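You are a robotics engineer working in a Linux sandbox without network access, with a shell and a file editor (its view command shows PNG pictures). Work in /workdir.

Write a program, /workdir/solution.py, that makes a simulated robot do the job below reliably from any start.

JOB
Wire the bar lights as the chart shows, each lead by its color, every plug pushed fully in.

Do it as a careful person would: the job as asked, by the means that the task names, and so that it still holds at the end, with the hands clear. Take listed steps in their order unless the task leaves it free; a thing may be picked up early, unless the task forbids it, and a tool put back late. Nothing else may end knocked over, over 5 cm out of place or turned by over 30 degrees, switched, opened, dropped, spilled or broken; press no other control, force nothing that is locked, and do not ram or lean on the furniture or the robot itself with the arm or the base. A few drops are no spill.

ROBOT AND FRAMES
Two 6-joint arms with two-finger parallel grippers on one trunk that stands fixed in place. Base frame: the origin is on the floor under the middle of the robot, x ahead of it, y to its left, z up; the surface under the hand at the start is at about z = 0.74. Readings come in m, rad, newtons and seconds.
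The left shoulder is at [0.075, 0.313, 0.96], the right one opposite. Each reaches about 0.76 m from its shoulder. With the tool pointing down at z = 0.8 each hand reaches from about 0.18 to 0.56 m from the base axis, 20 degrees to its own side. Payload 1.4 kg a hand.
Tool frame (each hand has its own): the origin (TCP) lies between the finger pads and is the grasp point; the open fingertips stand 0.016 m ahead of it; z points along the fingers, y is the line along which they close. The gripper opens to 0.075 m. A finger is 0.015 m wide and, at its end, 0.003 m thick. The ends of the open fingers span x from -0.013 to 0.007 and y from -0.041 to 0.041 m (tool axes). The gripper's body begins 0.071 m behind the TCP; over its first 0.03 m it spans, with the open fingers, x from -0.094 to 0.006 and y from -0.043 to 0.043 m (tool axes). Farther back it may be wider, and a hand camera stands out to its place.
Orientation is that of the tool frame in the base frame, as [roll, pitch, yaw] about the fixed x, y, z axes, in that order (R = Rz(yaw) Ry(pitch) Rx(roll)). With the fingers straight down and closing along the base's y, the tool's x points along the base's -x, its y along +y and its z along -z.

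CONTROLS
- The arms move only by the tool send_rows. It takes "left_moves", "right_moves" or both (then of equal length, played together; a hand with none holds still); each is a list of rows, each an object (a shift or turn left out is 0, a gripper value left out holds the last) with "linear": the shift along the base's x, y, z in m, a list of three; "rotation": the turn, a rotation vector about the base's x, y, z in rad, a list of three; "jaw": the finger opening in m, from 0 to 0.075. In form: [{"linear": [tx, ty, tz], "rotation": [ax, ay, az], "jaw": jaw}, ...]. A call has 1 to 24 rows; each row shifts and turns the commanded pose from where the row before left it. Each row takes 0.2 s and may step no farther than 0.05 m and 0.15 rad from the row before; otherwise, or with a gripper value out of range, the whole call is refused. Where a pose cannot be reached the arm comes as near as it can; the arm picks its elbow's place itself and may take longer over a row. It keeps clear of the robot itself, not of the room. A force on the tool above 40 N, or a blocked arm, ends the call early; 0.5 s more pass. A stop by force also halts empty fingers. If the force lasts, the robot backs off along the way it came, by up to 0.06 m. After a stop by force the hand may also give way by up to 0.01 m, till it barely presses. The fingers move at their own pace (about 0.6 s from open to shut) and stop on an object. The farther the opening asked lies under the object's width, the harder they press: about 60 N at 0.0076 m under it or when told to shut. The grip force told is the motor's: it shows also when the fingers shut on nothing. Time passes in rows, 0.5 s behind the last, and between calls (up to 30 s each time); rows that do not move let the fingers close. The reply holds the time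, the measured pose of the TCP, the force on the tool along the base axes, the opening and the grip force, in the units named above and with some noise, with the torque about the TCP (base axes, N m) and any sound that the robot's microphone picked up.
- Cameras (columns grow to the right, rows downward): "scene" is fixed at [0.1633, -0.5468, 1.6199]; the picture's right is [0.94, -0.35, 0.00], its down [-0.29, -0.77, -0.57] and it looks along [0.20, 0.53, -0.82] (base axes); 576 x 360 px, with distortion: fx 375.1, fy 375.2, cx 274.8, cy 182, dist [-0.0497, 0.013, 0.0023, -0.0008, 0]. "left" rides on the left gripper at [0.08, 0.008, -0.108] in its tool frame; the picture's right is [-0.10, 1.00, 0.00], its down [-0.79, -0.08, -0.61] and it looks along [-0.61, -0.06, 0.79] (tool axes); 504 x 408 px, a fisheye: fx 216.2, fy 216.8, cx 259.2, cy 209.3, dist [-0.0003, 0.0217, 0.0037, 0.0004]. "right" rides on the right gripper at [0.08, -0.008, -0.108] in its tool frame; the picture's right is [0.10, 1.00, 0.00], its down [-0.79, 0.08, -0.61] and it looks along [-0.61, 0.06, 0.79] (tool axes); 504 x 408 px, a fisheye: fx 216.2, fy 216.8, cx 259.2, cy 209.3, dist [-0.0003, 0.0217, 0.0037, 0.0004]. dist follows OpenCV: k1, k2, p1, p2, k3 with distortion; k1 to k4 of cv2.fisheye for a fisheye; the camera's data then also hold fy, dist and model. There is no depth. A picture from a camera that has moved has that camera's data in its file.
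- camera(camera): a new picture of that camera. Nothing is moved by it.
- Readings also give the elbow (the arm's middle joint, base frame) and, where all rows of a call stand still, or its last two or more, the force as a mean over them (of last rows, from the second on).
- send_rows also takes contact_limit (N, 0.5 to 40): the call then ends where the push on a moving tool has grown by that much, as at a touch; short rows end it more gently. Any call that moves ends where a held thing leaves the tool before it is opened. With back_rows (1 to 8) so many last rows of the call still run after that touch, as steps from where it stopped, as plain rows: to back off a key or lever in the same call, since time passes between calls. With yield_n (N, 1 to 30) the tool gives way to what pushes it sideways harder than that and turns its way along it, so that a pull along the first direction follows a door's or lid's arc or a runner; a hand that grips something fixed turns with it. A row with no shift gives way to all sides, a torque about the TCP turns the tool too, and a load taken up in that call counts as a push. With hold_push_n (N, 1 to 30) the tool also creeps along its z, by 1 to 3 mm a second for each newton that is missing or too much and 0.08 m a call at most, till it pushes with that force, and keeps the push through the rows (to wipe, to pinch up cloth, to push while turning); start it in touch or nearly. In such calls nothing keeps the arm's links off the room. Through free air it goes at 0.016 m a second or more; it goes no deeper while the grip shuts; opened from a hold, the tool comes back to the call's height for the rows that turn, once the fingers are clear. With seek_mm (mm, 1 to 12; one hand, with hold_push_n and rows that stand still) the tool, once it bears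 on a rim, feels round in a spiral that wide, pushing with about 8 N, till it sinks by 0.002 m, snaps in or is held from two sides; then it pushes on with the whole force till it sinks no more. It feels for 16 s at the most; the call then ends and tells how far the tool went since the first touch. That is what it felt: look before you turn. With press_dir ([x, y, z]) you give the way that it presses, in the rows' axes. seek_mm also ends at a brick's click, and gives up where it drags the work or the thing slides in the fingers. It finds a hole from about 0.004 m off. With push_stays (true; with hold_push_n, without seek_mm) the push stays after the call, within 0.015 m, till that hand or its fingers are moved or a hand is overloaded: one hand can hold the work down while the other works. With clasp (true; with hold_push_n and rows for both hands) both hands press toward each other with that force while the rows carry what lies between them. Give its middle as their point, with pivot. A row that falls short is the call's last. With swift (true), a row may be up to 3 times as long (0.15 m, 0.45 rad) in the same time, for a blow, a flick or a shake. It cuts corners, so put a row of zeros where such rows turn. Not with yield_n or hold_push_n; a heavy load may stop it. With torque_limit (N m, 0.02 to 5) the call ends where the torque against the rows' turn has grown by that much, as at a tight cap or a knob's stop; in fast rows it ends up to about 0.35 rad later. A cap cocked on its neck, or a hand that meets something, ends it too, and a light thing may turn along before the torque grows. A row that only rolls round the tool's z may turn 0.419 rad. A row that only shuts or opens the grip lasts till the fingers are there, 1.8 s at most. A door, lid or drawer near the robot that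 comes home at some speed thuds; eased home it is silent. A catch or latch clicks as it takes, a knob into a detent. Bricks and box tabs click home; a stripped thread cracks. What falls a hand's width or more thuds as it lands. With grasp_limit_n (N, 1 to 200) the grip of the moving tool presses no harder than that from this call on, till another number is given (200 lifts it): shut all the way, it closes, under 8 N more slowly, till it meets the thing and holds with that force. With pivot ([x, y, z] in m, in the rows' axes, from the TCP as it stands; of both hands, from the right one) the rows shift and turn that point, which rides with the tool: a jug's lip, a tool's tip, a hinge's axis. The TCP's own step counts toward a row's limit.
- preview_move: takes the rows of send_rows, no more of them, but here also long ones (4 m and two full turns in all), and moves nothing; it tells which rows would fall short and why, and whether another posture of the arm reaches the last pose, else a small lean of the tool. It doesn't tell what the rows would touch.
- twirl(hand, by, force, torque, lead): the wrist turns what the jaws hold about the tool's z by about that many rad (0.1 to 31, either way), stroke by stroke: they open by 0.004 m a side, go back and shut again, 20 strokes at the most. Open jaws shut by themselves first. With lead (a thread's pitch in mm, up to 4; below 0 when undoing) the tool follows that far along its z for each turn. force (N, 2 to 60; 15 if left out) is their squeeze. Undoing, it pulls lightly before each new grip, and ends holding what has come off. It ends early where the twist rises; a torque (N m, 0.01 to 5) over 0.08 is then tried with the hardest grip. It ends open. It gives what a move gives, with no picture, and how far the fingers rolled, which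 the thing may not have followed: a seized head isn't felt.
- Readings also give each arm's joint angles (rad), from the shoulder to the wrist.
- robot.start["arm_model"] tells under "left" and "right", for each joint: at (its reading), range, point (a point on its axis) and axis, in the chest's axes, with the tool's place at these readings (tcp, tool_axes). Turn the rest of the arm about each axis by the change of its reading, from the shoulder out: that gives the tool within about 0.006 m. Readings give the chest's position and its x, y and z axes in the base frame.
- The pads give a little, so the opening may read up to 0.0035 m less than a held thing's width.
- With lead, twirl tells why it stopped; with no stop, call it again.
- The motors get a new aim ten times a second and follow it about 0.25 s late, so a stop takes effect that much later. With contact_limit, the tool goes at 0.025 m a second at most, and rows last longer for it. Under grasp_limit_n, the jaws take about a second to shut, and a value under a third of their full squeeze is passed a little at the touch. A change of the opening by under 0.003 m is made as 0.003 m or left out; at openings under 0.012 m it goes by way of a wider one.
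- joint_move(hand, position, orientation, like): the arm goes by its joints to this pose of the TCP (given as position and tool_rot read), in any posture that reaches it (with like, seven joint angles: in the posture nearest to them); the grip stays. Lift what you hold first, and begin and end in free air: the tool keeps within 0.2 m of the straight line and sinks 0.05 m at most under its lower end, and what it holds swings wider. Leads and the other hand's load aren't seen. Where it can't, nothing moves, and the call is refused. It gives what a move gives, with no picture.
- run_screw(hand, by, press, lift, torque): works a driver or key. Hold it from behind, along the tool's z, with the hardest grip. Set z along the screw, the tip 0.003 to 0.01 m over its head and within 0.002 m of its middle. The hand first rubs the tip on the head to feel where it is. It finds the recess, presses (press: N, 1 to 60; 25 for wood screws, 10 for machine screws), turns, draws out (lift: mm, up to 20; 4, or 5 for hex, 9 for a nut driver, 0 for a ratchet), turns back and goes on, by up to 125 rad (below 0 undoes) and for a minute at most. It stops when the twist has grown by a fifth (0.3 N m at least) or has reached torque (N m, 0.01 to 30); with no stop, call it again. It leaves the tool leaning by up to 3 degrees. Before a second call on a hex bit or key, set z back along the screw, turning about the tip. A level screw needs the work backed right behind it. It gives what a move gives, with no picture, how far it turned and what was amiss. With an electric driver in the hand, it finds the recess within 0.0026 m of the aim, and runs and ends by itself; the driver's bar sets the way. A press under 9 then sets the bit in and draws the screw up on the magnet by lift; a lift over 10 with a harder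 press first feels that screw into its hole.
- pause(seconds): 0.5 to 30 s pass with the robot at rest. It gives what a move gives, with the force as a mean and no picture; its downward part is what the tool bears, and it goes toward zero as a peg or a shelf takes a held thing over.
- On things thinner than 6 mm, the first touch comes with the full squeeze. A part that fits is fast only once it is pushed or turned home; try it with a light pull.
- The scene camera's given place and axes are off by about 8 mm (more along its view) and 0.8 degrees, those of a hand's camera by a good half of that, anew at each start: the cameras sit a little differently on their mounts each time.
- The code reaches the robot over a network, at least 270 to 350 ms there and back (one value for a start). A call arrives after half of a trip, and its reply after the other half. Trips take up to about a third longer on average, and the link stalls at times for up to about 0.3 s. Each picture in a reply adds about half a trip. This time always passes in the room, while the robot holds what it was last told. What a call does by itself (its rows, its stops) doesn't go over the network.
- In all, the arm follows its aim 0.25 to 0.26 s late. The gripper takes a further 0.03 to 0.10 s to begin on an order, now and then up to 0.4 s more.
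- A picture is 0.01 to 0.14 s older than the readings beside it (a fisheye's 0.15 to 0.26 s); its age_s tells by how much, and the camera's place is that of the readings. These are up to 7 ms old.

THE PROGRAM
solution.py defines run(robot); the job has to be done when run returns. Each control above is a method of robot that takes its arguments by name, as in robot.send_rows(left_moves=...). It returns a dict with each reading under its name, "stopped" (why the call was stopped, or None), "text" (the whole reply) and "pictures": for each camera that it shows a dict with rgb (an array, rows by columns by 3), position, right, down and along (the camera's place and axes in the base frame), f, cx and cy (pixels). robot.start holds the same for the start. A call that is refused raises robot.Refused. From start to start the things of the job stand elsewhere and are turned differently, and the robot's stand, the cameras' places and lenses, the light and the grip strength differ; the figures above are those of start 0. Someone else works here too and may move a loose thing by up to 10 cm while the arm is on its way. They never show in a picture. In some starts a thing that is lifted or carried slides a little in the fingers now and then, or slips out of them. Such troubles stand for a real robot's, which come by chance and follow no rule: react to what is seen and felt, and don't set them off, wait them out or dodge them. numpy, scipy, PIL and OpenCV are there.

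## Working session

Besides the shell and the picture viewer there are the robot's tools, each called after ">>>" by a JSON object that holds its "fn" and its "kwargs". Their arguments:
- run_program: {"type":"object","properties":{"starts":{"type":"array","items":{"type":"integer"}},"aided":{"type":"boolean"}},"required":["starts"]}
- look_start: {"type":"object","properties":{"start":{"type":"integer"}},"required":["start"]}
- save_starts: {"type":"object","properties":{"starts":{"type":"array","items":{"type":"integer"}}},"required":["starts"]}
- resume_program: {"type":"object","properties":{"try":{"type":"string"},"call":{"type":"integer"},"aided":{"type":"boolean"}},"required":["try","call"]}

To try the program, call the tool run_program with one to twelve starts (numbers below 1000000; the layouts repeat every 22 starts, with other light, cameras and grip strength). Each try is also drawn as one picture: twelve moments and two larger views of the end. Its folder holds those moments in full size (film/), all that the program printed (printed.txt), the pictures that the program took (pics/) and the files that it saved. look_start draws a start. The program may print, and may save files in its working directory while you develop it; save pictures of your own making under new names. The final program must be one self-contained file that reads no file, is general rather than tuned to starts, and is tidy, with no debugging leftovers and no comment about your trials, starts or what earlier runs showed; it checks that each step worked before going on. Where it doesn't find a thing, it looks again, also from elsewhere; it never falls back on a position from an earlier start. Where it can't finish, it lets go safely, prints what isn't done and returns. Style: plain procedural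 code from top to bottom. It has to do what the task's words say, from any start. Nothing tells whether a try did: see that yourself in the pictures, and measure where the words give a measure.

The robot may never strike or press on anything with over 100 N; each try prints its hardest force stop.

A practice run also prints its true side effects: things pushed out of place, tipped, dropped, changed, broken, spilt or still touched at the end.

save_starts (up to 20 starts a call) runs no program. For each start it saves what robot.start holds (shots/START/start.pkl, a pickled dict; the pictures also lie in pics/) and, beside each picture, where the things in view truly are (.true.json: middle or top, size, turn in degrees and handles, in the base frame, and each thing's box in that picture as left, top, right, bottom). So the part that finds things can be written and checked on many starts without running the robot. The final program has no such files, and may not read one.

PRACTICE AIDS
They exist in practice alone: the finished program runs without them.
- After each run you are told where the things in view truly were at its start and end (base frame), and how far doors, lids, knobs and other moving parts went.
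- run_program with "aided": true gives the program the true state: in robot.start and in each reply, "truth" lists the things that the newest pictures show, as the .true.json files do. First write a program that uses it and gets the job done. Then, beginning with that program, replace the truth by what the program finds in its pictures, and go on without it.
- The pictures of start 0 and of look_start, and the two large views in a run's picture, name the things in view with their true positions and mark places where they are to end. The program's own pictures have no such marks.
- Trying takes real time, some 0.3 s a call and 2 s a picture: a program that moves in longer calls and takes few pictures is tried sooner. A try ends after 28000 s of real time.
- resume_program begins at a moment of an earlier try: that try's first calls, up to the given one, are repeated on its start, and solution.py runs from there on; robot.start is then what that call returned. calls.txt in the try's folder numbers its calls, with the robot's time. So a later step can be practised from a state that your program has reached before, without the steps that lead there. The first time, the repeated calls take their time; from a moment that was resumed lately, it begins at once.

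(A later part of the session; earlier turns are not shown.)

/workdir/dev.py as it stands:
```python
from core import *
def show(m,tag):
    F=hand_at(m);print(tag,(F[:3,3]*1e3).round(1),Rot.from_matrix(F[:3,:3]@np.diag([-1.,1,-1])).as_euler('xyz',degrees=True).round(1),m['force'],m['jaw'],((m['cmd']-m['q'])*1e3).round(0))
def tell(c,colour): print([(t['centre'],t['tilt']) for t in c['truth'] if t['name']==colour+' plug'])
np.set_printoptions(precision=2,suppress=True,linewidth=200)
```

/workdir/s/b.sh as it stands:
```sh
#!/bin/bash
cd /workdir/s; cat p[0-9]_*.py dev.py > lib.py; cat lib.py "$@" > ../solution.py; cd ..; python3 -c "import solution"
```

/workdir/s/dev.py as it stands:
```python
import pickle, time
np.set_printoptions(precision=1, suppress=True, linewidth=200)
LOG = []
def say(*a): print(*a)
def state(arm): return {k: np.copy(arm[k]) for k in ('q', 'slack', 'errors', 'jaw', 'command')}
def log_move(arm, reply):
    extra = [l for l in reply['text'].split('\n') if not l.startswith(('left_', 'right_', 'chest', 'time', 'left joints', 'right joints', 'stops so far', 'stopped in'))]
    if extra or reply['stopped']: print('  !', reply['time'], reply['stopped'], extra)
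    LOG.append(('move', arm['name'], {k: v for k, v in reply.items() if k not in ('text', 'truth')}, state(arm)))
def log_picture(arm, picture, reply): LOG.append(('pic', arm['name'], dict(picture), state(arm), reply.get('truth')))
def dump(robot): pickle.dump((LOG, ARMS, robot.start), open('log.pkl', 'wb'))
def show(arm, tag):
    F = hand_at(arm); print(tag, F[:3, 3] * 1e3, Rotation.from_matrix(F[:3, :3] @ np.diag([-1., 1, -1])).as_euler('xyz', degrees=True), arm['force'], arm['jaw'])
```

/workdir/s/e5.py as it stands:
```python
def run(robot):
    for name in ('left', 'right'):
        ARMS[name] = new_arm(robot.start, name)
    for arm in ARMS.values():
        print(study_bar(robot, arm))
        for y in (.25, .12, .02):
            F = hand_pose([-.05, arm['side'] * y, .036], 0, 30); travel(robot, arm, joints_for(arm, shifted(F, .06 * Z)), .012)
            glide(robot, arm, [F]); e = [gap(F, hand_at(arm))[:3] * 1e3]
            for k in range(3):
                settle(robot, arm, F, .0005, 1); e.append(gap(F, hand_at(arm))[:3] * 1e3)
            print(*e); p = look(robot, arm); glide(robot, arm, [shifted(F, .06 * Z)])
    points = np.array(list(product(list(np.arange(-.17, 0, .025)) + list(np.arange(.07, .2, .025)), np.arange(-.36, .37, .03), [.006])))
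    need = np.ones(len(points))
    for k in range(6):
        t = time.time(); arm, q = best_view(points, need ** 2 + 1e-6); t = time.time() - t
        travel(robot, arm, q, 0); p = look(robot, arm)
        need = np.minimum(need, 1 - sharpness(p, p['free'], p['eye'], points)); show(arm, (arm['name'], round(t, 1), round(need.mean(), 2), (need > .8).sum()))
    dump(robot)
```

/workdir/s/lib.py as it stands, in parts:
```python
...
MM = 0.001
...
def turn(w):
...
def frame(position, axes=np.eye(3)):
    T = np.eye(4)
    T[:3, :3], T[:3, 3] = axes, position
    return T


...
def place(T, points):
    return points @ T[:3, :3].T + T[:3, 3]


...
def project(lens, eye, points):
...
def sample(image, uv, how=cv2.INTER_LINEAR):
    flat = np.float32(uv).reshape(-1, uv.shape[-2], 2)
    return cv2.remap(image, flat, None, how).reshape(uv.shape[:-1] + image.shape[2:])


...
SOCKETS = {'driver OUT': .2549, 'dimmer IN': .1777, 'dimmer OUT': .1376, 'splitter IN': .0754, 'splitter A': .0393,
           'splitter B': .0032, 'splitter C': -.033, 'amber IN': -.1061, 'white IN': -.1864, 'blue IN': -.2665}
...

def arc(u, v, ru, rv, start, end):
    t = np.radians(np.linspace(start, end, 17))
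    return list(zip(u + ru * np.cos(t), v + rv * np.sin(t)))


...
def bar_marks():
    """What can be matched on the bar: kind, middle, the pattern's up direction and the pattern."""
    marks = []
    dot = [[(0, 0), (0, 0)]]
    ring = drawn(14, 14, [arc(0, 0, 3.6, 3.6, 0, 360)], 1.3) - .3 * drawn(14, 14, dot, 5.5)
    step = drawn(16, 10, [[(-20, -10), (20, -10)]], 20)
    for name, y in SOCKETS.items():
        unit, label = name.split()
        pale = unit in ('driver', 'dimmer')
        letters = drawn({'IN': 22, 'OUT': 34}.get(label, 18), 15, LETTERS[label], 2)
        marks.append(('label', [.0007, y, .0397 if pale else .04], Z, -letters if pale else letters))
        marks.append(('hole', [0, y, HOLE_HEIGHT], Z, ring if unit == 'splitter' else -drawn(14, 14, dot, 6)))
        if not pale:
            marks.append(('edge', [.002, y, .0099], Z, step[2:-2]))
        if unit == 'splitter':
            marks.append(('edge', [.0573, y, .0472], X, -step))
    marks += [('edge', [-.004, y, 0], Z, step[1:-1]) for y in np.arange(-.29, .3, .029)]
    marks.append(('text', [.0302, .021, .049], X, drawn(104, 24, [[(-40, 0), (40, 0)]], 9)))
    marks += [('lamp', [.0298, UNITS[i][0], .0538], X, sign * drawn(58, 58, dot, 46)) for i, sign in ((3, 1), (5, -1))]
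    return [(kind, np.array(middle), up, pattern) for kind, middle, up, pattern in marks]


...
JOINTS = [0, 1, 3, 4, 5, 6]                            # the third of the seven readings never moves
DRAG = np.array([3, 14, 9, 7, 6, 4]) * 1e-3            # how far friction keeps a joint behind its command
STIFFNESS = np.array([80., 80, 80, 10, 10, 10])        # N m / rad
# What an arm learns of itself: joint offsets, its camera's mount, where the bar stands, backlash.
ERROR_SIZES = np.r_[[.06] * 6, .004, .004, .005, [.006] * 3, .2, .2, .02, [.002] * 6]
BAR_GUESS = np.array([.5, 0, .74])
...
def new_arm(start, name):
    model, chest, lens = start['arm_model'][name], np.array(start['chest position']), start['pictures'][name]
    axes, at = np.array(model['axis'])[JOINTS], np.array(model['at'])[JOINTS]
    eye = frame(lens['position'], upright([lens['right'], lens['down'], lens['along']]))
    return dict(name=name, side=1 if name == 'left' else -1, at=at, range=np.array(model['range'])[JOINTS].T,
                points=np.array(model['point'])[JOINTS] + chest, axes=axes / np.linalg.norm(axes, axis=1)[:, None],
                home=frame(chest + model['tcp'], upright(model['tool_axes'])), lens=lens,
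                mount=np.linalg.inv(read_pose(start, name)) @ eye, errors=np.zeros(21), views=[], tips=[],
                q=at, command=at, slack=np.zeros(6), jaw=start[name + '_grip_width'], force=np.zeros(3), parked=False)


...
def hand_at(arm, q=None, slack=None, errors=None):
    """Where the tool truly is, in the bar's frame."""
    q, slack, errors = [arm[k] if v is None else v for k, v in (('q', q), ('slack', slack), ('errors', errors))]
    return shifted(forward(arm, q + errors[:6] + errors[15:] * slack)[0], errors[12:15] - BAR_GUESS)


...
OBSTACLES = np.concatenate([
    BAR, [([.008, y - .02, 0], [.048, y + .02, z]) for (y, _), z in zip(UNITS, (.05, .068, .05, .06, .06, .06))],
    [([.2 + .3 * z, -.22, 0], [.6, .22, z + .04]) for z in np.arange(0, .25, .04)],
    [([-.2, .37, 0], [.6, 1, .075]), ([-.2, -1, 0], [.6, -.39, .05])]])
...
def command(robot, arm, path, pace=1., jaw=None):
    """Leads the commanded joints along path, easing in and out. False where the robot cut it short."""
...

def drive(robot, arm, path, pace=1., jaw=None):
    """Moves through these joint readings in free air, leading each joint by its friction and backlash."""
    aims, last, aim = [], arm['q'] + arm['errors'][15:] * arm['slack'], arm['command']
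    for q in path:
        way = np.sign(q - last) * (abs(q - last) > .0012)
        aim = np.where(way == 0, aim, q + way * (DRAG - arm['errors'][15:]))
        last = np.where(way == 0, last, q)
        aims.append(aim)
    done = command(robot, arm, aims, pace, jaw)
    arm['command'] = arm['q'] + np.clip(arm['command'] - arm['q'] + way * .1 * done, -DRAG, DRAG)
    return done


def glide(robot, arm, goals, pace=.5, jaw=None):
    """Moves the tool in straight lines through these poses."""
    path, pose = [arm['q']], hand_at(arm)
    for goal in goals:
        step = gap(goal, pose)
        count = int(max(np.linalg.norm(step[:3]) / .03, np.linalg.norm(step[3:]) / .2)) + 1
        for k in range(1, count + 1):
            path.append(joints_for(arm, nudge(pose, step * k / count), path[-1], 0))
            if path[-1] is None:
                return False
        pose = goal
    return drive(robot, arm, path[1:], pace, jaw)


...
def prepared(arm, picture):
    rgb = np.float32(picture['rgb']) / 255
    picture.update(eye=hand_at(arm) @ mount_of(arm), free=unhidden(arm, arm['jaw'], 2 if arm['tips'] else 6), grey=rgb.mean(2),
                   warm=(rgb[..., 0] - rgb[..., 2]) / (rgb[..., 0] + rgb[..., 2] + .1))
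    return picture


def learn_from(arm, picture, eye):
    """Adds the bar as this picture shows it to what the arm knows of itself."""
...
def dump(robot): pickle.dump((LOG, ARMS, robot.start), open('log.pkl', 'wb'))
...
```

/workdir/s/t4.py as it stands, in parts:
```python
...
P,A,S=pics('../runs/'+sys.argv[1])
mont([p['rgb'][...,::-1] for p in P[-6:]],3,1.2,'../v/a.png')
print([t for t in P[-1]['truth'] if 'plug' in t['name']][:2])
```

View /workdir/v/a.png

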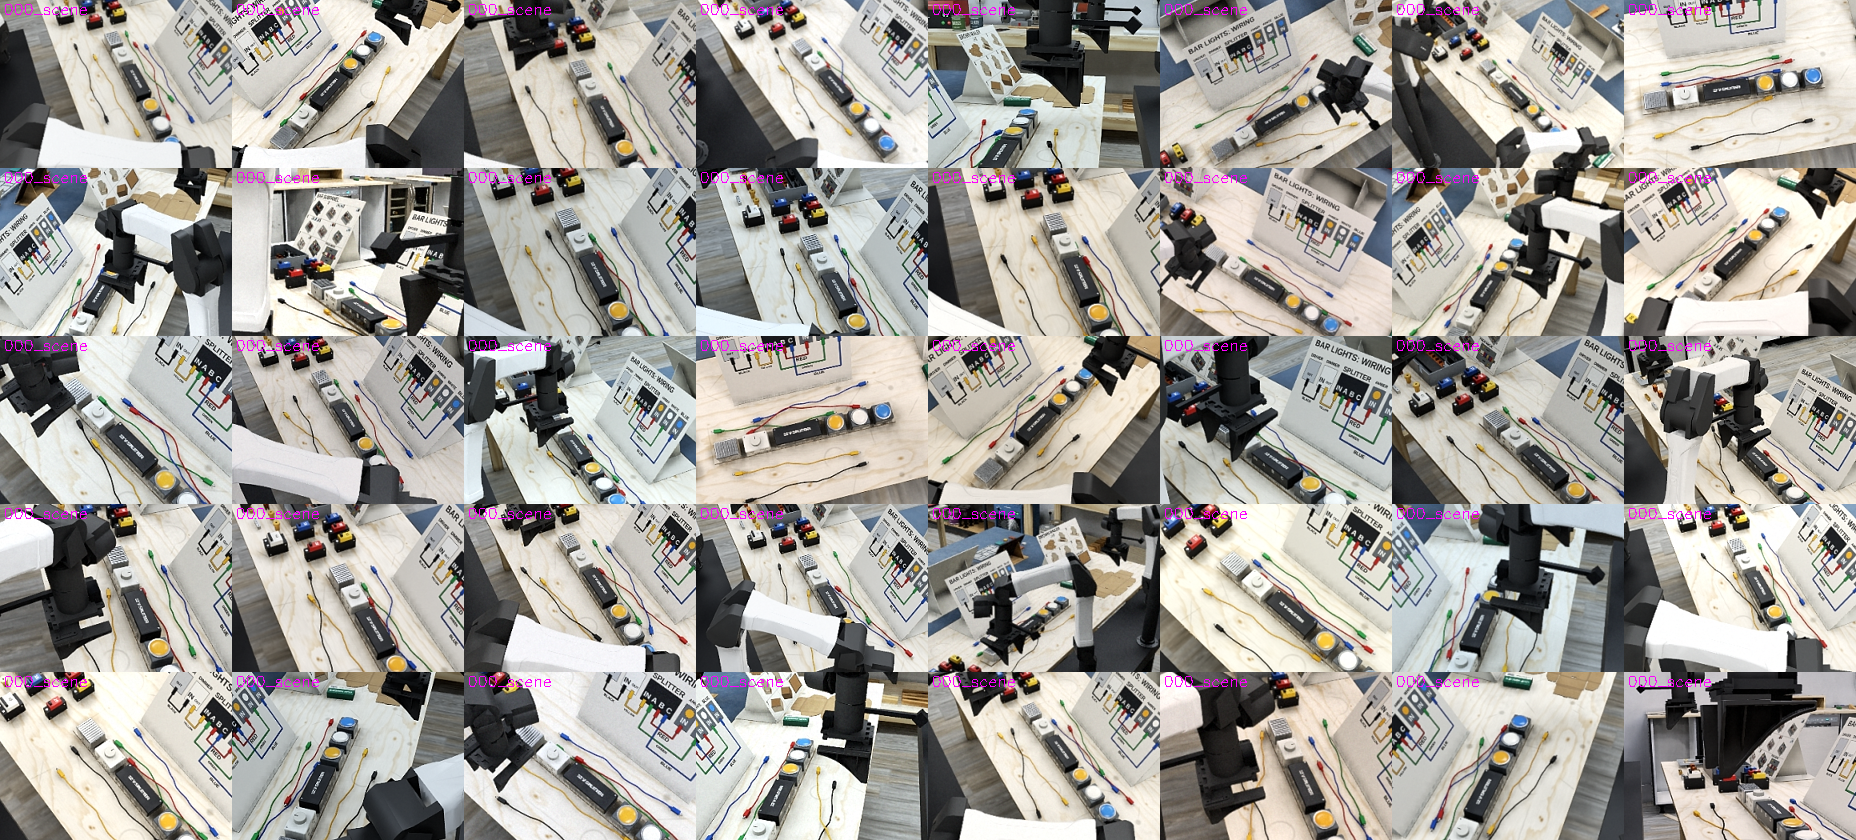

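```bash
cd /workdir/s; python3 - <<'E'
s=open('p1_bar.py').read()
s=s.replace("[.002, y, .0099]","[.001, y, .011]").replace("[-.004, y, 0], Z, step[1:-1]","[-.0036, y, .0003], Z, step[1:-1]")
open('p1_bar.py','w').write(s)
s=open('p2_arm.py').read()
s=s.replace("DRAG = np.array([3, 14, 9, 7, 6, 4]) * 1e-3            # how far friction keeps a joint behind its command\n",
"DRAG = np.array([3, 15, 7.5, 9, 7, 5]) * 1e-3          # how far friction keeps a joint behind its command\nPLAY = np.array([2.7, .4, 0, .5, 1.1, .8]) * 1e-3      # how far backlash keeps it behind its reading\n")
s=s.replace("its camera's mount, where the bar stands, backlash.","its camera's mount, where the bar stands.")
s=s.replace(".004, .004, .005, [.006] * 3, .2, .2, .02, [.002] * 6]",".005, .005, .008, [.006] * 3, .2, .2, .02]").replace("errors=np.zeros(21)","errors=np.zeros(15)")
s=s.replace("q + errors[:6] + errors[15:] * slack","q + errors[:6] - PLAY * slack")
a=s.index("def drive(");b=s.index("def glide(")
s=s[:a]+'''def drive(robot, arm, path, pace=1., jaw=None):
    """Moves through these joint readings in free air, leading each joint by its friction and backlash."""
    aims, last, aim = [], arm['q'] - PLAY * arm['slack'], arm['command']
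    fine = abs(path[-1] - last).max() < .03
    lead = DRAG * (.8 if fine else 1)
    for q in path:
        way = np.sign(q - last) * (abs(q - last) > .0012)
        aim = np.where(way == 0, aim, q + way * (lead + PLAY))
        last = np.where(way == 0, last, q)
        aims.append(aim)
    done = command(robot, arm, aims, pace, jaw)
    arm['command'] = arm['q'] + np.clip(arm['command'] - arm['q'] + way * .1 * done, -lead, lead)
    return done


'''+s[b:]
open('p2_arm.py','w').write(s)
E
cat > p4_plugs.py <<'E'
# ---------------------------------------------------------------- finding plugs

COLOURS = ['black', 'yellow', 'green', 'red', 'blue']
# A plug's frame lies in the middle of its body, with x along the pin.
BODY = np.array([(x * a, y * b, z * c) for x, y, z in product((-1, 1), repeat=3)
                 for a, b, c in ((12.5, 5, 5), (11.5, 6, 5), (11.5, 5, 6))]) * MM
RING = np.array([(0, np.cos(t), np.sin(t)) for t in np.arange(8) * np.pi / 4])
BOOT = np.r_[RING * .004 - .0125 * X, RING * .003 - .023 * X]
PIN_TIP = .0225 * X
# The table is mapped in cells of a millimetre, at the height of a lying plug's axis.
CORNER = np.array([-.2, -.44])
GRID = np.dstack([*(np.mgrid[:440, :840] * MM + CORNER[:, None, None]), np.full((440, 840), .006)])
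CLUTTER = np.zeros((5, 440, 840), bool)      # where each lead was last seen
LOOSE = {colour: [] for colour in COLOURS}   # the loose plugs as last seen: pose, blur
SEATED = {}                                  # socket: the colour that is in it


def cells(points):
    return np.clip(np.int32(np.rint((points[..., :2] - CORNER) / MM)), 0, [439, 839])


def cast(eye, points):
    """Where these points appear on the table's map from a camera at eye."""
    return (eye + (points - eye) * (eye[2] - .006) / np.maximum(eye[2] - points[:, 2:], .01))[:, :2]


def tints(rgb):
    """How surely each pixel has each lead's colour, for colours given relative to the table's."""
    r, g, b = np.moveaxis(rgb, -1, 0)
    hues = np.clip([(np.minimum(r, 1.25 * g) - b) / (r + .15) / .5 - .25, (g - np.maximum(r, b)) / (g + .15) / .4,
                    (r - np.maximum(1.3 * g, b)) / (r + .15) / .55, (b - np.maximum(r, g)) / (b + .15) / .45], 0, 1)
    dark = np.clip((.75 - rgb.max(-1)) / .45, 0, 1) * np.clip(1.4 - 2 * hues.max(0), 0, 1)
    return np.concatenate([dark[None], hues])


def table_view(picture):
    """The picture laid on the table's map: the colours, and how blurred (mm) each cell is; inf where hidden."""
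    eye = picture['eye'][:3, 3]
    uv = project(picture, picture['eye'], GRID)
    distance = np.linalg.norm(GRID - eye, axis=-1)
    blur = np.float32(distance / picture['f'] * np.sqrt(distance / (eye[2] - .006)) / MM)
    hidden = np.uint8(sample(picture['free'], uv) < .9)
    seated = [([-.04, SOCKETS[s] - .007, .017], [0, SOCKETS[s] + .007, .032]) for s in SEATED]
    solids = [np.array(list(product(*zip(low, high)))) for low, high in list(OBSTACLES[:13]) + seated]
    solids.append(np.array([(CHART_FOOT + z * CHART_LEAN, y, z) for y in (-.21, .21) for z in (0, .9 * eye[2])]))
    for corners in solids:
        outline = (cast(eye, corners) - CORNER)[:, ::-1] / MM
        cv2.fillConvexPoly(hidden, cv2.convexHull(np.int32(outline)), 1)
    blur[cv2.dilate(hidden, np.ones((3, 3))) > 0] = np.inf
    rgb = sample(np.float32(picture['rgb']), uv, cv2.INTER_CUBIC)
    table = rgb[(blur < 3) & (GRID[..., 0] > -.17)][::7]
    picture['white'] = np.median(table, 0) if len(table) > 300 else np.percentile(picture['rgb'], 85, (0, 1))
    return tints(rgb / np.float32(picture['white'] + 1)), blur


def outside(corners, points):
    """How far the points lie outside the corners' convex outline; negative inside."""
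    hull = corners[cv2.convexHull(np.float32(corners), returnPoints=False)[:, 0]]
    normals = (np.roll(hull, -1, 0) - hull)[:, ::-1] * [1, -1]
    normals /= np.linalg.norm(normals, axis=1)[:, None] + 1e-12
    return (points @ normals.T - (hull * normals).sum(1)).max(1)


def lying(x, y, yaw):
    return frame([x, y, .006], turn(yaw * Z))


def fit_lying(eye, tint, blur, spot):
    """The lying plug near this spot that explains the colour best: its pose, the misfit and the share in view."""
    i, j = cells(spot)
    window = np.s_[max(0, i - 36):i + 37, max(0, j - 36):j + 37]
    points, values, shown = GRID[window].reshape(-1, 3)[:, :2], tint[window].ravel(), np.isfinite(blur[window]).ravel()

    def beyond(x, chosen):
        return np.minimum(*[outside(cast(eye, place(lying(*x), part)), points[chosen]) for part in (BODY, BOOT)]) / MM

    def misfit(x, chosen, soft):
        return .5 - .5 * np.tanh(beyond(x, chosen) / soft) - values[chosen]

    some = shown & (np.arange(len(shown)) % 3 == 0)
    x = min(([*spot[:2], yaw] for yaw in np.arange(16) * np.pi / 8), key=lambda x: (misfit(x, some, 2) ** 2).sum())
    for band, soft in ((6, 2), (3, 1)):
        near = abs(beyond(x, slice(None))) < band
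        if (near & shown).sum() < 100:
            return None, 1, 0
        fit = least_squares(misfit, x, args=(near & shown, soft), x_scale=[MM, MM, .08], loss='soft_l1', f_scale=.3, max_nfev=8)
        x = fit.x
    turned = [x[0], x[1], x[2] + np.pi]
    if (misfit(turned, shown, 1) ** 2).sum() < (misfit(x, shown, 1) ** 2).sum():
        x = turned
    return lying(*x), np.sqrt(np.mean(fit.fun ** 2)), shown[near].mean()


def note_plugs(picture):
    """Brings the map and the list of loose plugs up to date from a picture."""
    colours, blur = table_view(picture)
    sharp = blur < 2
    CLUTTER[:, sharp] = colours[:, sharp] > .45
    for colour, tint in zip(COLOURS, colours):
        if list(SEATED.values()).count(colour) == 2:
            continue
        thick = cv2.morphologyEx(np.uint8((tint > .5) & (blur < 2.4)), cv2.MORPH_OPEN, cv2.getStructuringElement(cv2.MORPH_ELLIPSE, (8, 8)))
        _, _, sizes, middles = cv2.connectedComponentsWithStats(thick)
        found = []
        for size, middle in zip(sizes[1:], middles[1:]):
            if 120 < size[4] < 1000 and max(size[2:4]) < 65:
                spot = middle[::-1] * MM + CORNER
                pose, misfit, share = fit_lying(picture['eye'][:3, 3], tint, blur, spot)
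                picture.setdefault('fits', []).append((colour, pose, misfit, share, blur[tuple(cells(spot))], size[4]))  #DEV
                if misfit < .27 and share > .6:
                    found.append((pose, blur[tuple(cells(spot))] / share ** 2))
        for pose, old_blur in LOOSE[colour]:
            same = [k for k, (new, _) in enumerate(found) if np.linalg.norm(new[:3, 3] - pose[:3, 3]) < .02]
            if same and found[same[0]][1] > max(1.3, old_blur):
                found[same[0]] = pose, old_blur
            elif not same and blur[tuple(cells(place(pose, BODY)).T)].max() > 1.6:
                found.append((pose, old_blur))
        LOOSE[colour] = found


E
python3 - <<'E'
s=open('/workdir/s/p1_bar.py').read()
s=s.replace("\n\n\ndef arc(","\nCHART_FOOT, CHART_LEAN = .183, .36           # the chart's sheet stands behind the bar and leans back\n\n\ndef arc(",1)
open('/workdir/s/p1_bar.py','w').write(s)
E
./b.sh e5.py
cat > ba.py <<'E'
from lib import *
import lib, glob, sys
def load(d):
    L,A,S=pickle.load(open(d+'/log.pkl','rb'));return L,A,S
def pics(d,recal=False):
    L,A,S=load(d);out=[]
    if len(A['left']['errors'])>15 or recal:
        for a in A.values(): a['errors']=a['errors'][:15];a['views']=[]
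        for e in L:
            if e[0]=='pic' and len(A[e[1]]['views'])<12:
                arm=A[e[1]];arm.update(q=e[3]['q'],slack=e[3]['slack'],jaw=float(e[3]['jaw']))
                p=prepared(arm,dict(e[2]));lib.say=lambda *a:0;learn_from(arm,p,p['eye'])
    for e in L:
        if e[0]=='pic':
            arm=dict(A[e[1]]);arm.update(q=e[3]['q'],slack=e[3]['slack'],jaw=float(e[3]['jaw']))
            p=prepared(arm,dict(e[2]));p['arm']=arm;p['truth']=e[4];out.append(p)
    return out,A,S
E
cat > t8.py <<'E'
from ba import *
import os
LAY=pickle.load(open('lay.pkl','rb'))
if not os.path.exists('P19.pkl'): pickle.dump({d:pics(d) for d in sorted(glob.glob('../runs/019_*'))},open('P19.pkl','wb'))
R=[];t0=time.time();n=0
for d,(P,A,S) in pickle.load(open('P19.pkl','rb')).items():
    b,PL=LAY[int(d.split('start')[1])%22]
    for c in COLOURS: LOOSE[c]=[]
    for i,p in enumerate(P):
        if i%15<3 and i<30: continue
        note_plugs(p);n+=1
        for col,pose,mis,share,blur,area in p.get('fits',[]):
            if pose is None: continue
            ps=np.array(PL[col])-b;k=np.linalg.norm(ps-pose[:3,3],axis=1).argmin();e=(pose[:3,3]-ps[k])*1e3
            R.append((d[-7:],i,col,np.linalg.norm(e),mis,share,blur,area,e,pose[:3,0]@(ps[k]-ps[1-k])>0,pose[:2,3]*1e3))
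    print(d,[(c,[(round(float(min(np.linalg.norm(np.array(PL[c])-b-q[:3,3],axis=1))*1e3),1)) for q,_ in LOOSE[c]]) for c in COLOURS])
print((time.time()-t0)/n)
T=[r for r in R if r[3]<10];F=[r for r in R if r[3]>=10]
np.set_printoptions(precision=2)
for c in COLOURS: print(c,np.percentile([r[4] for r in T if r[2]==c],[10,50,90,100]),np.percentile([r[3] for r in T if r[2]==c and r[6]<1.3],[50,90,100]),sum(not r[9] for r in T if r[2]==c),sum(1 for r in T if r[2]==c))
print('false',len(F));[print(r[:3],np.array(r[4:8]),r[10]) for r in F if r[4]<.33]
print('flipped');[print(r[:3],np.array(r[3:8]),r[10]) for r in T if not r[9]]
E
python3 t8.py
```

```text
../runs/019_start1 [('black', [2.4, 1.3]), ('yellow', [2.9, 1.5]), ('green', [1.0, 1.2]), ('red', [1.5]), ('blue', [2.8, 2.1])]
../runs/019_start15 [('black', [1.0, 346.1, 2.7]), ('yellow', [2.0, 1.9]), ('green', [1.5, 3.0]), ('red', [4.3, 2.1]), ('blue', [0.6, 1.6])]
../runs/019_start2 [('black', [2.3, 1.3]), ('yellow', [2.3, 1.6]), ('green', [2.4, 3.3]), ('red', [2.7]), ('blue', [2.6, 3.4])]
../runs/019_start4 [('black', [3.1, 1.8]), ('yellow', [3.2, 2.9]), ('green', [1.7, 0.7]), ('red', []), ('blue', [2.0, 1.9])]
../runs/019_start5 [('black', [2.1, 95.6, 133.7, 1.4]), ('yellow', [1.2, 1.4]), ('green', [2.1, 5.6]), ('red', []), ('blue', [3.4])]
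../runs/019_start9 [('black', [1.8, 2.7]), ('yellow', [2.5, 0.8]), ('green', [1.9]), ('red', []), ('blue', [0.6, 2.6])]
0.21559386227720528
black [0.18 0.22 0.33 0.43] [2.19 4.26 8.36] 11 141
yellow [0.15 0.19 0.24 0.38] [1.95 3.55 7.84] 4 164
green [0.21 0.28 0.34 0.39] [1.72 2.48 3.35] 2 65
red [0.25 0.33 0.4  0.43] [1.68 3.1  3.62] 5 51
blue [0.18 0.23 0.29 0.41] [1.88 3.   3.44] 1 63
false 69
('start15', 5, 'black') [  0.18   1.     2.21 550.  ] [-139.63 -231.13]
('start15', 6, 'black') [  0.28   0.75   1.83 386.  ] [ 21.24 391.87]
('start15', 8, 'red') [  0.33   0.3    2.24 552.  ] [88.8  96.33]
('start15', 32, 'black') [  0.23   0.4    1.9  260.  ] [ 82.86 351.28]
('start15', 34, 'black') [  0.26   0.76   1.59 513.  ] [129.82 390.08]
('_start2', 10, 'red') [  0.27   0.21   1.26 124.  ] [ 66.47 109.78]
('_start2', 20, 'black') [  0.31   0.58   1.56 322.  ] [-14.31 144.68]
('_start2', 33, 'black') [  0.31   0.4    2.17 172.  ] [ -57.97 -243.66]
('_start4', 4, 'red') [  0.19   0.29   1.96 151.  ] [ 66.57 104.39]
('_start4', 6, 'black') [  0.28   0.78   1.86 432.  ] [ 20.45 391.33]
('_start4', 8, 'red') [  0.25   0.39   2.07 322.  ] [ 68.93 100.06]
('_start4', 11, 'red') [  0.27   0.28   1.93 341.  ] [ 72.29 107.46]
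('_start4', 12, 'black') [  0.28   1.     2.35 149.  ] [ 74.62 394.19]
('_start4', 23, 'green') [  0.19   0.35   1.96 275.  ] [  72.75 -149.52]
('_start4', 26, 'green') [  0.32   0.39   1.88 362.  ] [  84.85 -133.56]
('_start5', 11, 'red') [  0.31   0.25   1.94 352.  ] [93.43 86.04]
('_start5', 12, 'black') [  0.32   1.     2.31 325.  ] [ 74.63 393.8 ]
('_start5', 24, 'red') [  0.32   0.59   2.32 238.  ] [90.83 87.03]
('_start5', 33, 'black') [  0.2    0.65   1.44 435.  ] [-29.73 392.64]
('_start5', 33, 'black') [  0.25   0.74   1.41 202.  ] [ 23.99 397.77]
('_start5', 35, 'blue') [  0.26   0.35   2.22 191.  ] [ 138.32 -199.14]
('_start9', 3, 'red') [  0.27   0.36   2.31 169.  ] [ 94.57 124.54]
('_start9', 6, 'black') [  0.33   0.85   1.85 567.  ] [ 18.44 390.6 ]
('_start9', 11, 'black') [  0.33   0.47   1.69 176.  ] [ -9.59 -31.52]
('_start9', 18, 'red') [  0.32   0.44   2.12 277.  ] [ 95.21 116.65]
('_start9', 21, 'black') [  0.32   0.6    1.8  317.  ] [-11.39 -28.37]
('_start9', 24, 'green') [  0.27   0.35   1.23 159.  ] [  69.37 -129.82]
flipped
('_start1', 19, 'black') [  4.01   0.32   1.     0.74 439.  ] [-109.99  -22.12]
('_start1', 30, 'black') [  3.11   0.37   1.     0.54 651.  ] [-109.31  -23.39]
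('start15', 6, 'yellow') [  1.53   0.25   1.     2.31 299.  ] [-157.48  -80.22]
('start15', 27, 'blue') [  8.88   0.4    0.83   2.33 345.  ] [ 126.32 -170.18]
('_start2', 14, 'black') [  1.34   0.31   0.49   1.18 252.  ] [-120.7  -125.69]
('_start2', 28, 'black') [  2.53   0.31   0.76   1.03 596.  ] [-120.66 -124.49]
('_start2', 30, 'black') [  3.39   0.37   0.55   0.8  306.  ] [-121.14 -123.62]
('_start4', 5, 'yellow') [  0.93   0.26   1.     2.27 275.  ] [ -69.47 -227.2 ]
('_start4', 6, 'red') [  3.77   0.35   0.41   1.94 148.  ] [ 77.35 100.04]
('_start4', 7, 'red') [  6.71   0.4    0.29   1.96 310.  ] [ 75.67 105.07]
('_start4', 22, 'green') [  1.61   0.3    0.47   1.91 355.  ] [  86.   -145.26]
('_start4', 24, 'red') [  1.03   0.36   0.37   1.76 241.  ] [ 176.02 -270.33]
('_start4', 34, 'red') [  7.65   0.35   1.     2.34 129.  ] [ 173.42 -263.24]
('_start5', 5, 'yellow') [  8.1    0.21   1.     2.29 271.  ] [-148.22 -248.  ]
('_start5', 6, 'red') [  2.38   0.36   0.6    1.9  292.  ] [ 91.66 100.57]
('_start5', 22, 'black') [  5.15   0.32   1.     1.14 354.  ] [-150.11  -62.21]
('_start5', 26, 'black') [  8.36   0.3    0.79   0.86 275.  ] [-150.67  -58.75]
('_start5', 34, 'green') [  6.28   0.27   0.4    2.21 156.  ] [171.98 283.8 ]
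('_start9', 13, 'black') [  8.95   0.33   0.37   2.28 157.  ] [ -9.26 -78.87]
('_start9', 25, 'black') [  7.6    0.3    0.42   0.9  214.  ] [-13.09 -94.6 ]
('_start9', 28, 'black') [  1.33   0.32   0.4    1.83 265.  ] [-12.75 -85.69]
('_start9', 28, 'yellow') [  7.84   0.38   0.67   1.04 827.  ] [ -27.7  -242.44]
('_start9', 30, 'black') [  8.05   0.32   0.38   1.2  299.  ] [-11.81 -79.04]
```

```bash
cd /workdir/s; cat > t9.py <<'E'
from ba import *
LAY=pickle.load(open('lay.pkl','rb'))
rows={c:[] for c in COLOURS};px={c:[] for c in COLOURS}
for d,(P,A,S) in pickle.load(open('P19.pkl','rb')).items():
    b,PL=LAY[int(d.split('start')[1])%22];best={c:[] for c in COLOURS}
    for i,p in enumerate(P):
        if i%15<3 and i<30: continue
        T,blur=table_view(p)
        for k,c in enumerate(COLOURS):
            for q in np.array(PL[c])-b:
                a,j=cells(q)
                if blur[a-4:a+5,j-12:j+13].max()<1.5:
                    g=q+np.dstack([*np.mgrid[-24:25,-36:37]*MM,np.zeros((49,73))]);rgb=sample(np.float32(p['rgb']),project(p,p['eye'],g),cv2.INTER_CUBIC)
                    px[c].append((rgb/p['white'])[22:27,30:43].reshape(-1,3))
                    best[c].append((blur[a,j],np.vstack([rgb[...,::-1],np.repeat(255*tints(rgb/p['white'])[k][...,None],3,2)])))
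    for c in COLOURS:
        best[c].sort(key=lambda r:r[0]);rows[c]+=[best[c][0][1],best[c][-1][1]] if best[c] else [np.zeros((98,73,3))]*2
np.set_printoptions(precision=2)
for c in COLOURS: print(c,*np.percentile(np.concatenate(px[c]),[5,50,95],0))
cv2.imwrite('../v/a.png',cv2.resize(np.uint8(np.clip(np.vstack([np.hstack(rows[c]) for c in COLOURS]),0,255)),None,fx=2,fy=2))
E
python3 t9.py
```

```text
black [0.06 0.05 0.04] [0.17 0.18 0.19] [0.31 0.32 0.35]
yellow [0.64 0.43 0.06] [0.96 0.81 0.24] [1.05 0.92 0.4 ]
green [0.07 0.29 0.1 ] [0.22 0.65 0.35] [0.38 0.77 0.51]
red [0.54 0.12 0.11] [0.77 0.2  0.19] [0.91 0.31 0.31]
blue [0.07 0.17 0.46] [0.18 0.36 0.82] [0.38 0.53 0.95]
```

View /workdir/v/a.png

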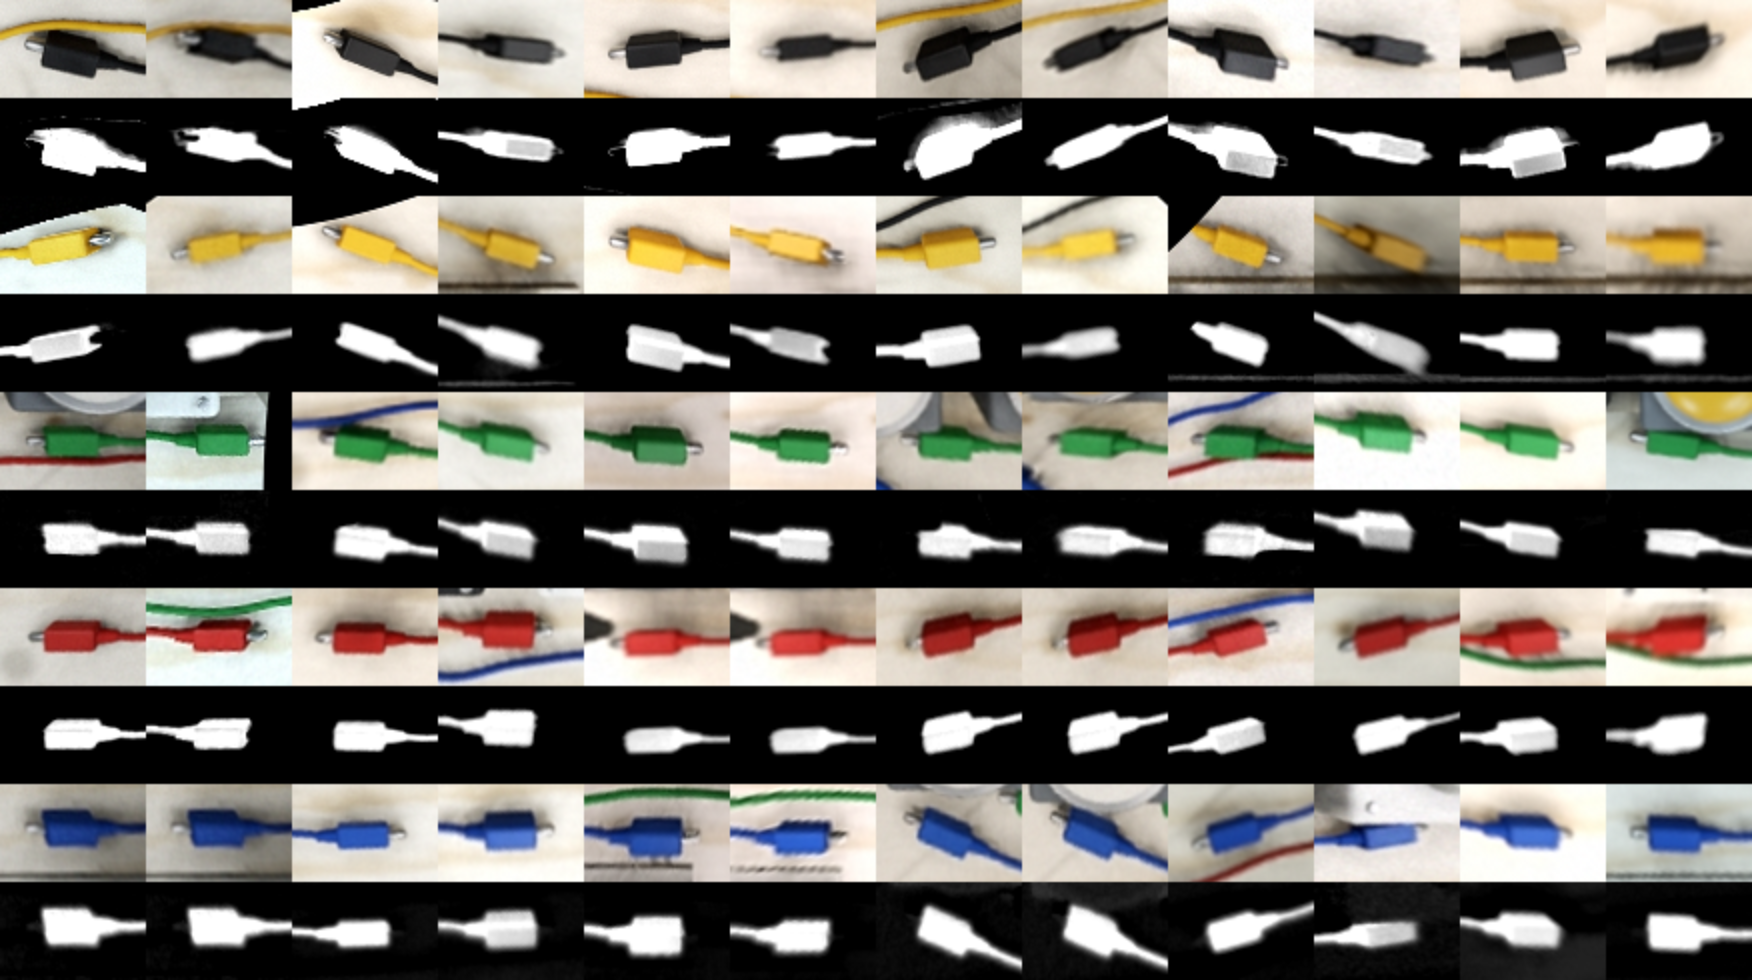

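```bash
cd /workdir/s; python3 - <<'E'
s=open('p4_plugs.py').read()
s=s.replace("np.clip((.75 - rgb.max(-1)) / .45, 0, 1)","np.clip((.58 - rgb.max(-1)) / .26, 0, 1)")
a=s.index("    def beyond(x");b=s.index("def note_plugs")
s=s[:a]+'''    def beyond(x, chosen):
        return np.min([outside(cast(eye, place(lying(*x[:3]), part)), points[chosen]) for part in (BODY, BOOT, STUB)], 0) / MM - x[3]

    def misfit(x, chosen, soft):
        return np.r_[.5 - .5 * np.tanh(beyond(x, chosen) / soft) - values[chosen], 2 * x[3]]

    def refined(x, band, soft):
        near = abs(beyond(x, slice(None))) < band
        fit = least_squares(misfit, x, args=(near & shown, soft), x_scale=[MM, MM, .08, 1], loss='soft_l1', f_scale=.3, max_nfev=8)
        return fit.x, np.sqrt(np.mean(fit.fun ** 2)), shown[near].mean()

    some = shown & (np.arange(len(shown)) % 3 == 0)
    x = min(([*spot, yaw, 0] for yaw in np.arange(16) * np.pi / 8), key=lambda x: (misfit(x, some, 2) ** 2).sum())
    x = min((refined(np.add(x, [0, 0, flip, 0]), 7, 2)[0] for flip in (0, np.pi)), key=lambda x: (misfit(x, shown, 1.5) ** 2).sum())
    x, error, share = refined(x, 3, 1)
    return lying(*x[:3]), error + .1 * max(0, abs(x[3]) - 1), share


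'''+s[b:]
s=s.replace("PIN_TIP =","STUB = np.r_[RING * .002 - .023 * X, RING * .002 - .031 * X]\nPIN_TIP =")
s=s.replace("(blur < 2.4))","(blur < 2.1))").replace("    hidden = np.uint8(sample(picture['free'], uv) < .9)","    hidden = np.uint8((sample(picture['free'], uv) < .9) | (GRID[..., 1] > .383))")
open('p4_plugs.py','w').write(s)
E
./b.sh e5.py; python3 t8.py
```

```text
../runs/019_start1 [('black', [2.2, 1.3]), ('yellow', [3.0, 1.6]), ('green', [1.1, 1.3]), ('red', [0.5, 1.6]), ('blue', [2.8, 2.0])]
../runs/019_start15 [('black', [1.1, 2.7]), ('yellow', [2.0, 1.9]), ('green', [1.7, 2.8]), ('red', [4.0, 2.3]), ('blue', [0.6, 1.6])]
../runs/019_start2 [('black', [2.4, 1.3]), ('yellow', [2.3, 1.8]), ('green', [2.5, 3.5]), ('red', [2.7]), ('blue', [2.6, 3.4])]
../runs/019_start4 [('black', [3.1, 1.9]), ('yellow', [3.1, 2.8]), ('green', [1.8, 0.6]), ('red', [1.5]), ('blue', [2.1, 1.9])]
../runs/019_start5 [('black', [2.1, 1.5]), ('yellow', [1.2, 1.4]), ('green', [2.3, 5.5]), ('red', [0.9, 2.8]), ('blue', [3.7, 3.5])]
../runs/019_start9 [('black', [1.7, 3.1]), ('yellow', [2.5, 0.9]), ('green', [1.8]), ('red', [3.1, 0.9]), ('blue', [0.8, 2.5])]
0.3871397074832711
black [0.19 0.22 0.28 1.05] [1.91 3.41 6.89] 1 125
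yellow [0.14 0.17 0.21 0.33] [1.96 3.56 6.43] 0 150
green [0.16 0.21 0.34 0.47] [1.78 2.49 3.45] 1 49
red [0.18 0.24 0.45 0.85] [1.81 2.77 3.12] 2 46
blue [0.16 0.19 0.22 0.37] [1.93 3.51 3.66] 0 50
false 25
('_start2', 10, 'red') [  0.27   0.18   1.26 124.  ] [ 66.48 109.76]
('_start4', 8, 'red') [  0.27   0.37   2.04 210.  ] [ 66.96 101.26]
('_start4', 12, 'black') [  0.31   0.53   1.58 273.  ] [-19.76 386.11]
('_start4', 23, 'green') [  0.24   0.45   1.96 262.  ] [  74.02 -150.97]
('_start9', 24, 'green') [  0.23   0.34   1.23 159.  ] [  69.21 -129.92]
flipped
('_start2', 21, 'red') [  4.58   0.85   0.82   1.75 144.  ] [  89.78 -257.78]
('_start4', 7, 'red') [  3.24   0.47   0.44   1.96 310.  ] [ 78.2  102.65]
('_start4', 22, 'green') [  3.81   0.32   0.46   1.91 355.  ] [  85.85 -147.63]
('_start9', 25, 'black') [  6.8    0.28   0.31   0.91 154.  ] [-12.1  -93.74]
```

```bash
cd /workdir; cat e4.py; echo ------; tail -n 40 runs/018*/printed.txt | cut -c1-220; ls runs | tail -n 22
```

```text
KP=np.array([80,80,80,10,10,10.])
def run(robot):
    ARM.update(pickle.load(open('/workdir/runs/008_start0/log.pkl','rb'))[1]);m=ARM['left']
    y=G['dm']-G['ds']
    for dy,dz in ((0,0),(1.5,0),(2.5,0),(3.5,0),(-2.5,0),(-4.5,0),(0,1.5),(0,2.5),(0,3.5),(0,-1.5),(0,-2.5),(0,-3.5),(0,-5)):
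        F=at(-.045,y+dy*1e-3,.0359+dz*1e-3,0,30);glide(robot,m,F,.3)
        F[0,3]=-.037;glide(robot,m,F,.3);settle(robot,m,F,.0007,2);a=hand_at(m)[:3,3]*1e3-[0,138,35.9]
        F[0,3]=-.033;glide(robot,m,F,.3);b=hand_at(m)[:3,3]*1e3-[0,138,35.9];c0=m['cmd'].copy()
        Jm=fk(m,m['q']+m['cal'][:6])[2];tau=Jm.T@np.r_[1,0,0,np.cross([.032,0,-.011],[1,0,0])]
        command(robot,m,[c0+tau*4/KP],.1);c=hand_at(m)[:3,3]*1e3-[0,138,35.9]
        command(robot,m,[c0+tau*9/KP],.2);print(dy,dz,a.round(1),b.round(1),c.round(1),(hand_at(m)[:3,3]*1e3-[0,138,35.9]).round(1),m['force'],end='');print([t['centre'] for t in snap(robot,m)['truth'] if t['name']=='yellow plug'][0])
        command(robot,m,[c0-tau*5/KP],.3)
------
0 0 [-36.   -0.5  -0.3] [-34.3   0.1  -0.2] [-31.6   0.    0.4] [-29.1   0.3   0.2] [-10.1   0.3  -1.4][0.445, 0.218, 0.765]
1.5 0 [-35.6   0.7   0.4] [-33.9   1.4  -0.5] [-31.2   0.3   0.3] [-28.9   0.4   0.7] [-5.9 -0.9 -1.3][0.445, 0.218, 0.765]
2.5 0 [-36.1   2.3   0. ] [-34.4   2.5  -0.7] [-33.    3.5  -0.9] [-31.5   3.6  -0.2] [-6.9 -0.7 -1.7][0.442, 0.222, 0.764]
3.5 0 [-37.8   4.1  -2.4] [-34.4   2.8  -0.4] [-32.4   0.5   0.1] [-29.4   0.5   0.5] [-7.9  0.7 -2.7][0.445, 0.218, 0.765]
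-2.5 0 [-37.6  -1.5  -2.2] [-33.7  -2.8   0.1] [-32.4  -1.5   0.1] [-29.4  -1.    0.2] [-7.7  1.8 -2.9][0.445, 0.218, 0.765]
-4.5 0 [-37.2  -4.3  -0.3] [-34.   -3.5   0.3] [-31.6  -1.2   0.6] [-28.7  -0.6   0.3] [-10.9   1.2  -1.7][0.445, 0.218, 0.765]
0 1.5 [-37.7   0.2  -0.2] [-34.2   1.    0.6] [-31.8   0.3   0.4] [-29.2   0.1   0.4] [-9.9  1.5 -1.3][0.445, 0.218, 0.765]
0 2.5 [-35.8  -0.6   3. ] [-33.8  -0.7   1.6] [-32.2   0.1   0.7] [-29.5   0.2   1.1] [-7.8  0.6 -1.8][0.445, 0.218, 0.766]
0 3.5 [-37.1  -0.2   2.2] [-34.2  -0.9   2.7] [-32.1   0.8   2.7] [-30.7   0.8   2.6] [-10.7  -0.1  -1. ][0.443, 0.219, 0.767]
0 -1.5 [-37.    0.3  -2.9] [-34.   -0.7  -1.7] [-31.4  -0.9   0.5] [-29.   -0.3   0.7] [-9.1  1.2 -1.1][0.445, 0.218, 0.765]
0 -2.5 [-34.9  -0.   -2.2] [-35.6   0.2  -2.5] [-32.3  -0.3  -1.9] [-30.8  -0.3  -1.4] [-10.3   0.6   2.2][0.443, 0.218, 0.763]
0 -3.5 [-36.3  -0.   -4. ] [-33.9   0.3  -4.3] [-32.6   0.5  -4.5] [-31.5   0.5  -4.4] [-11.6   0.    0.3][0.442, 0.219, 0.76]
0 -5 [-36.1  -0.   -5.9] [-34.   -0.   -3.7] [-32.7   0.   -4.2] [-31.5   0.2  -3.9] [-7.2 -1.7 -1. ][0.442, 0.218, 0.76]
006_start7
007_start0
007_start15
008_start0
009_start0
010_start0
011_start0
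012_start0
013_start0
014_start0
015_start0
016_start0
017_start0
018_start0
019_start1
019_start15
019_start2
019_start4
019_start5
019_start9
020_start1
020_start15
```

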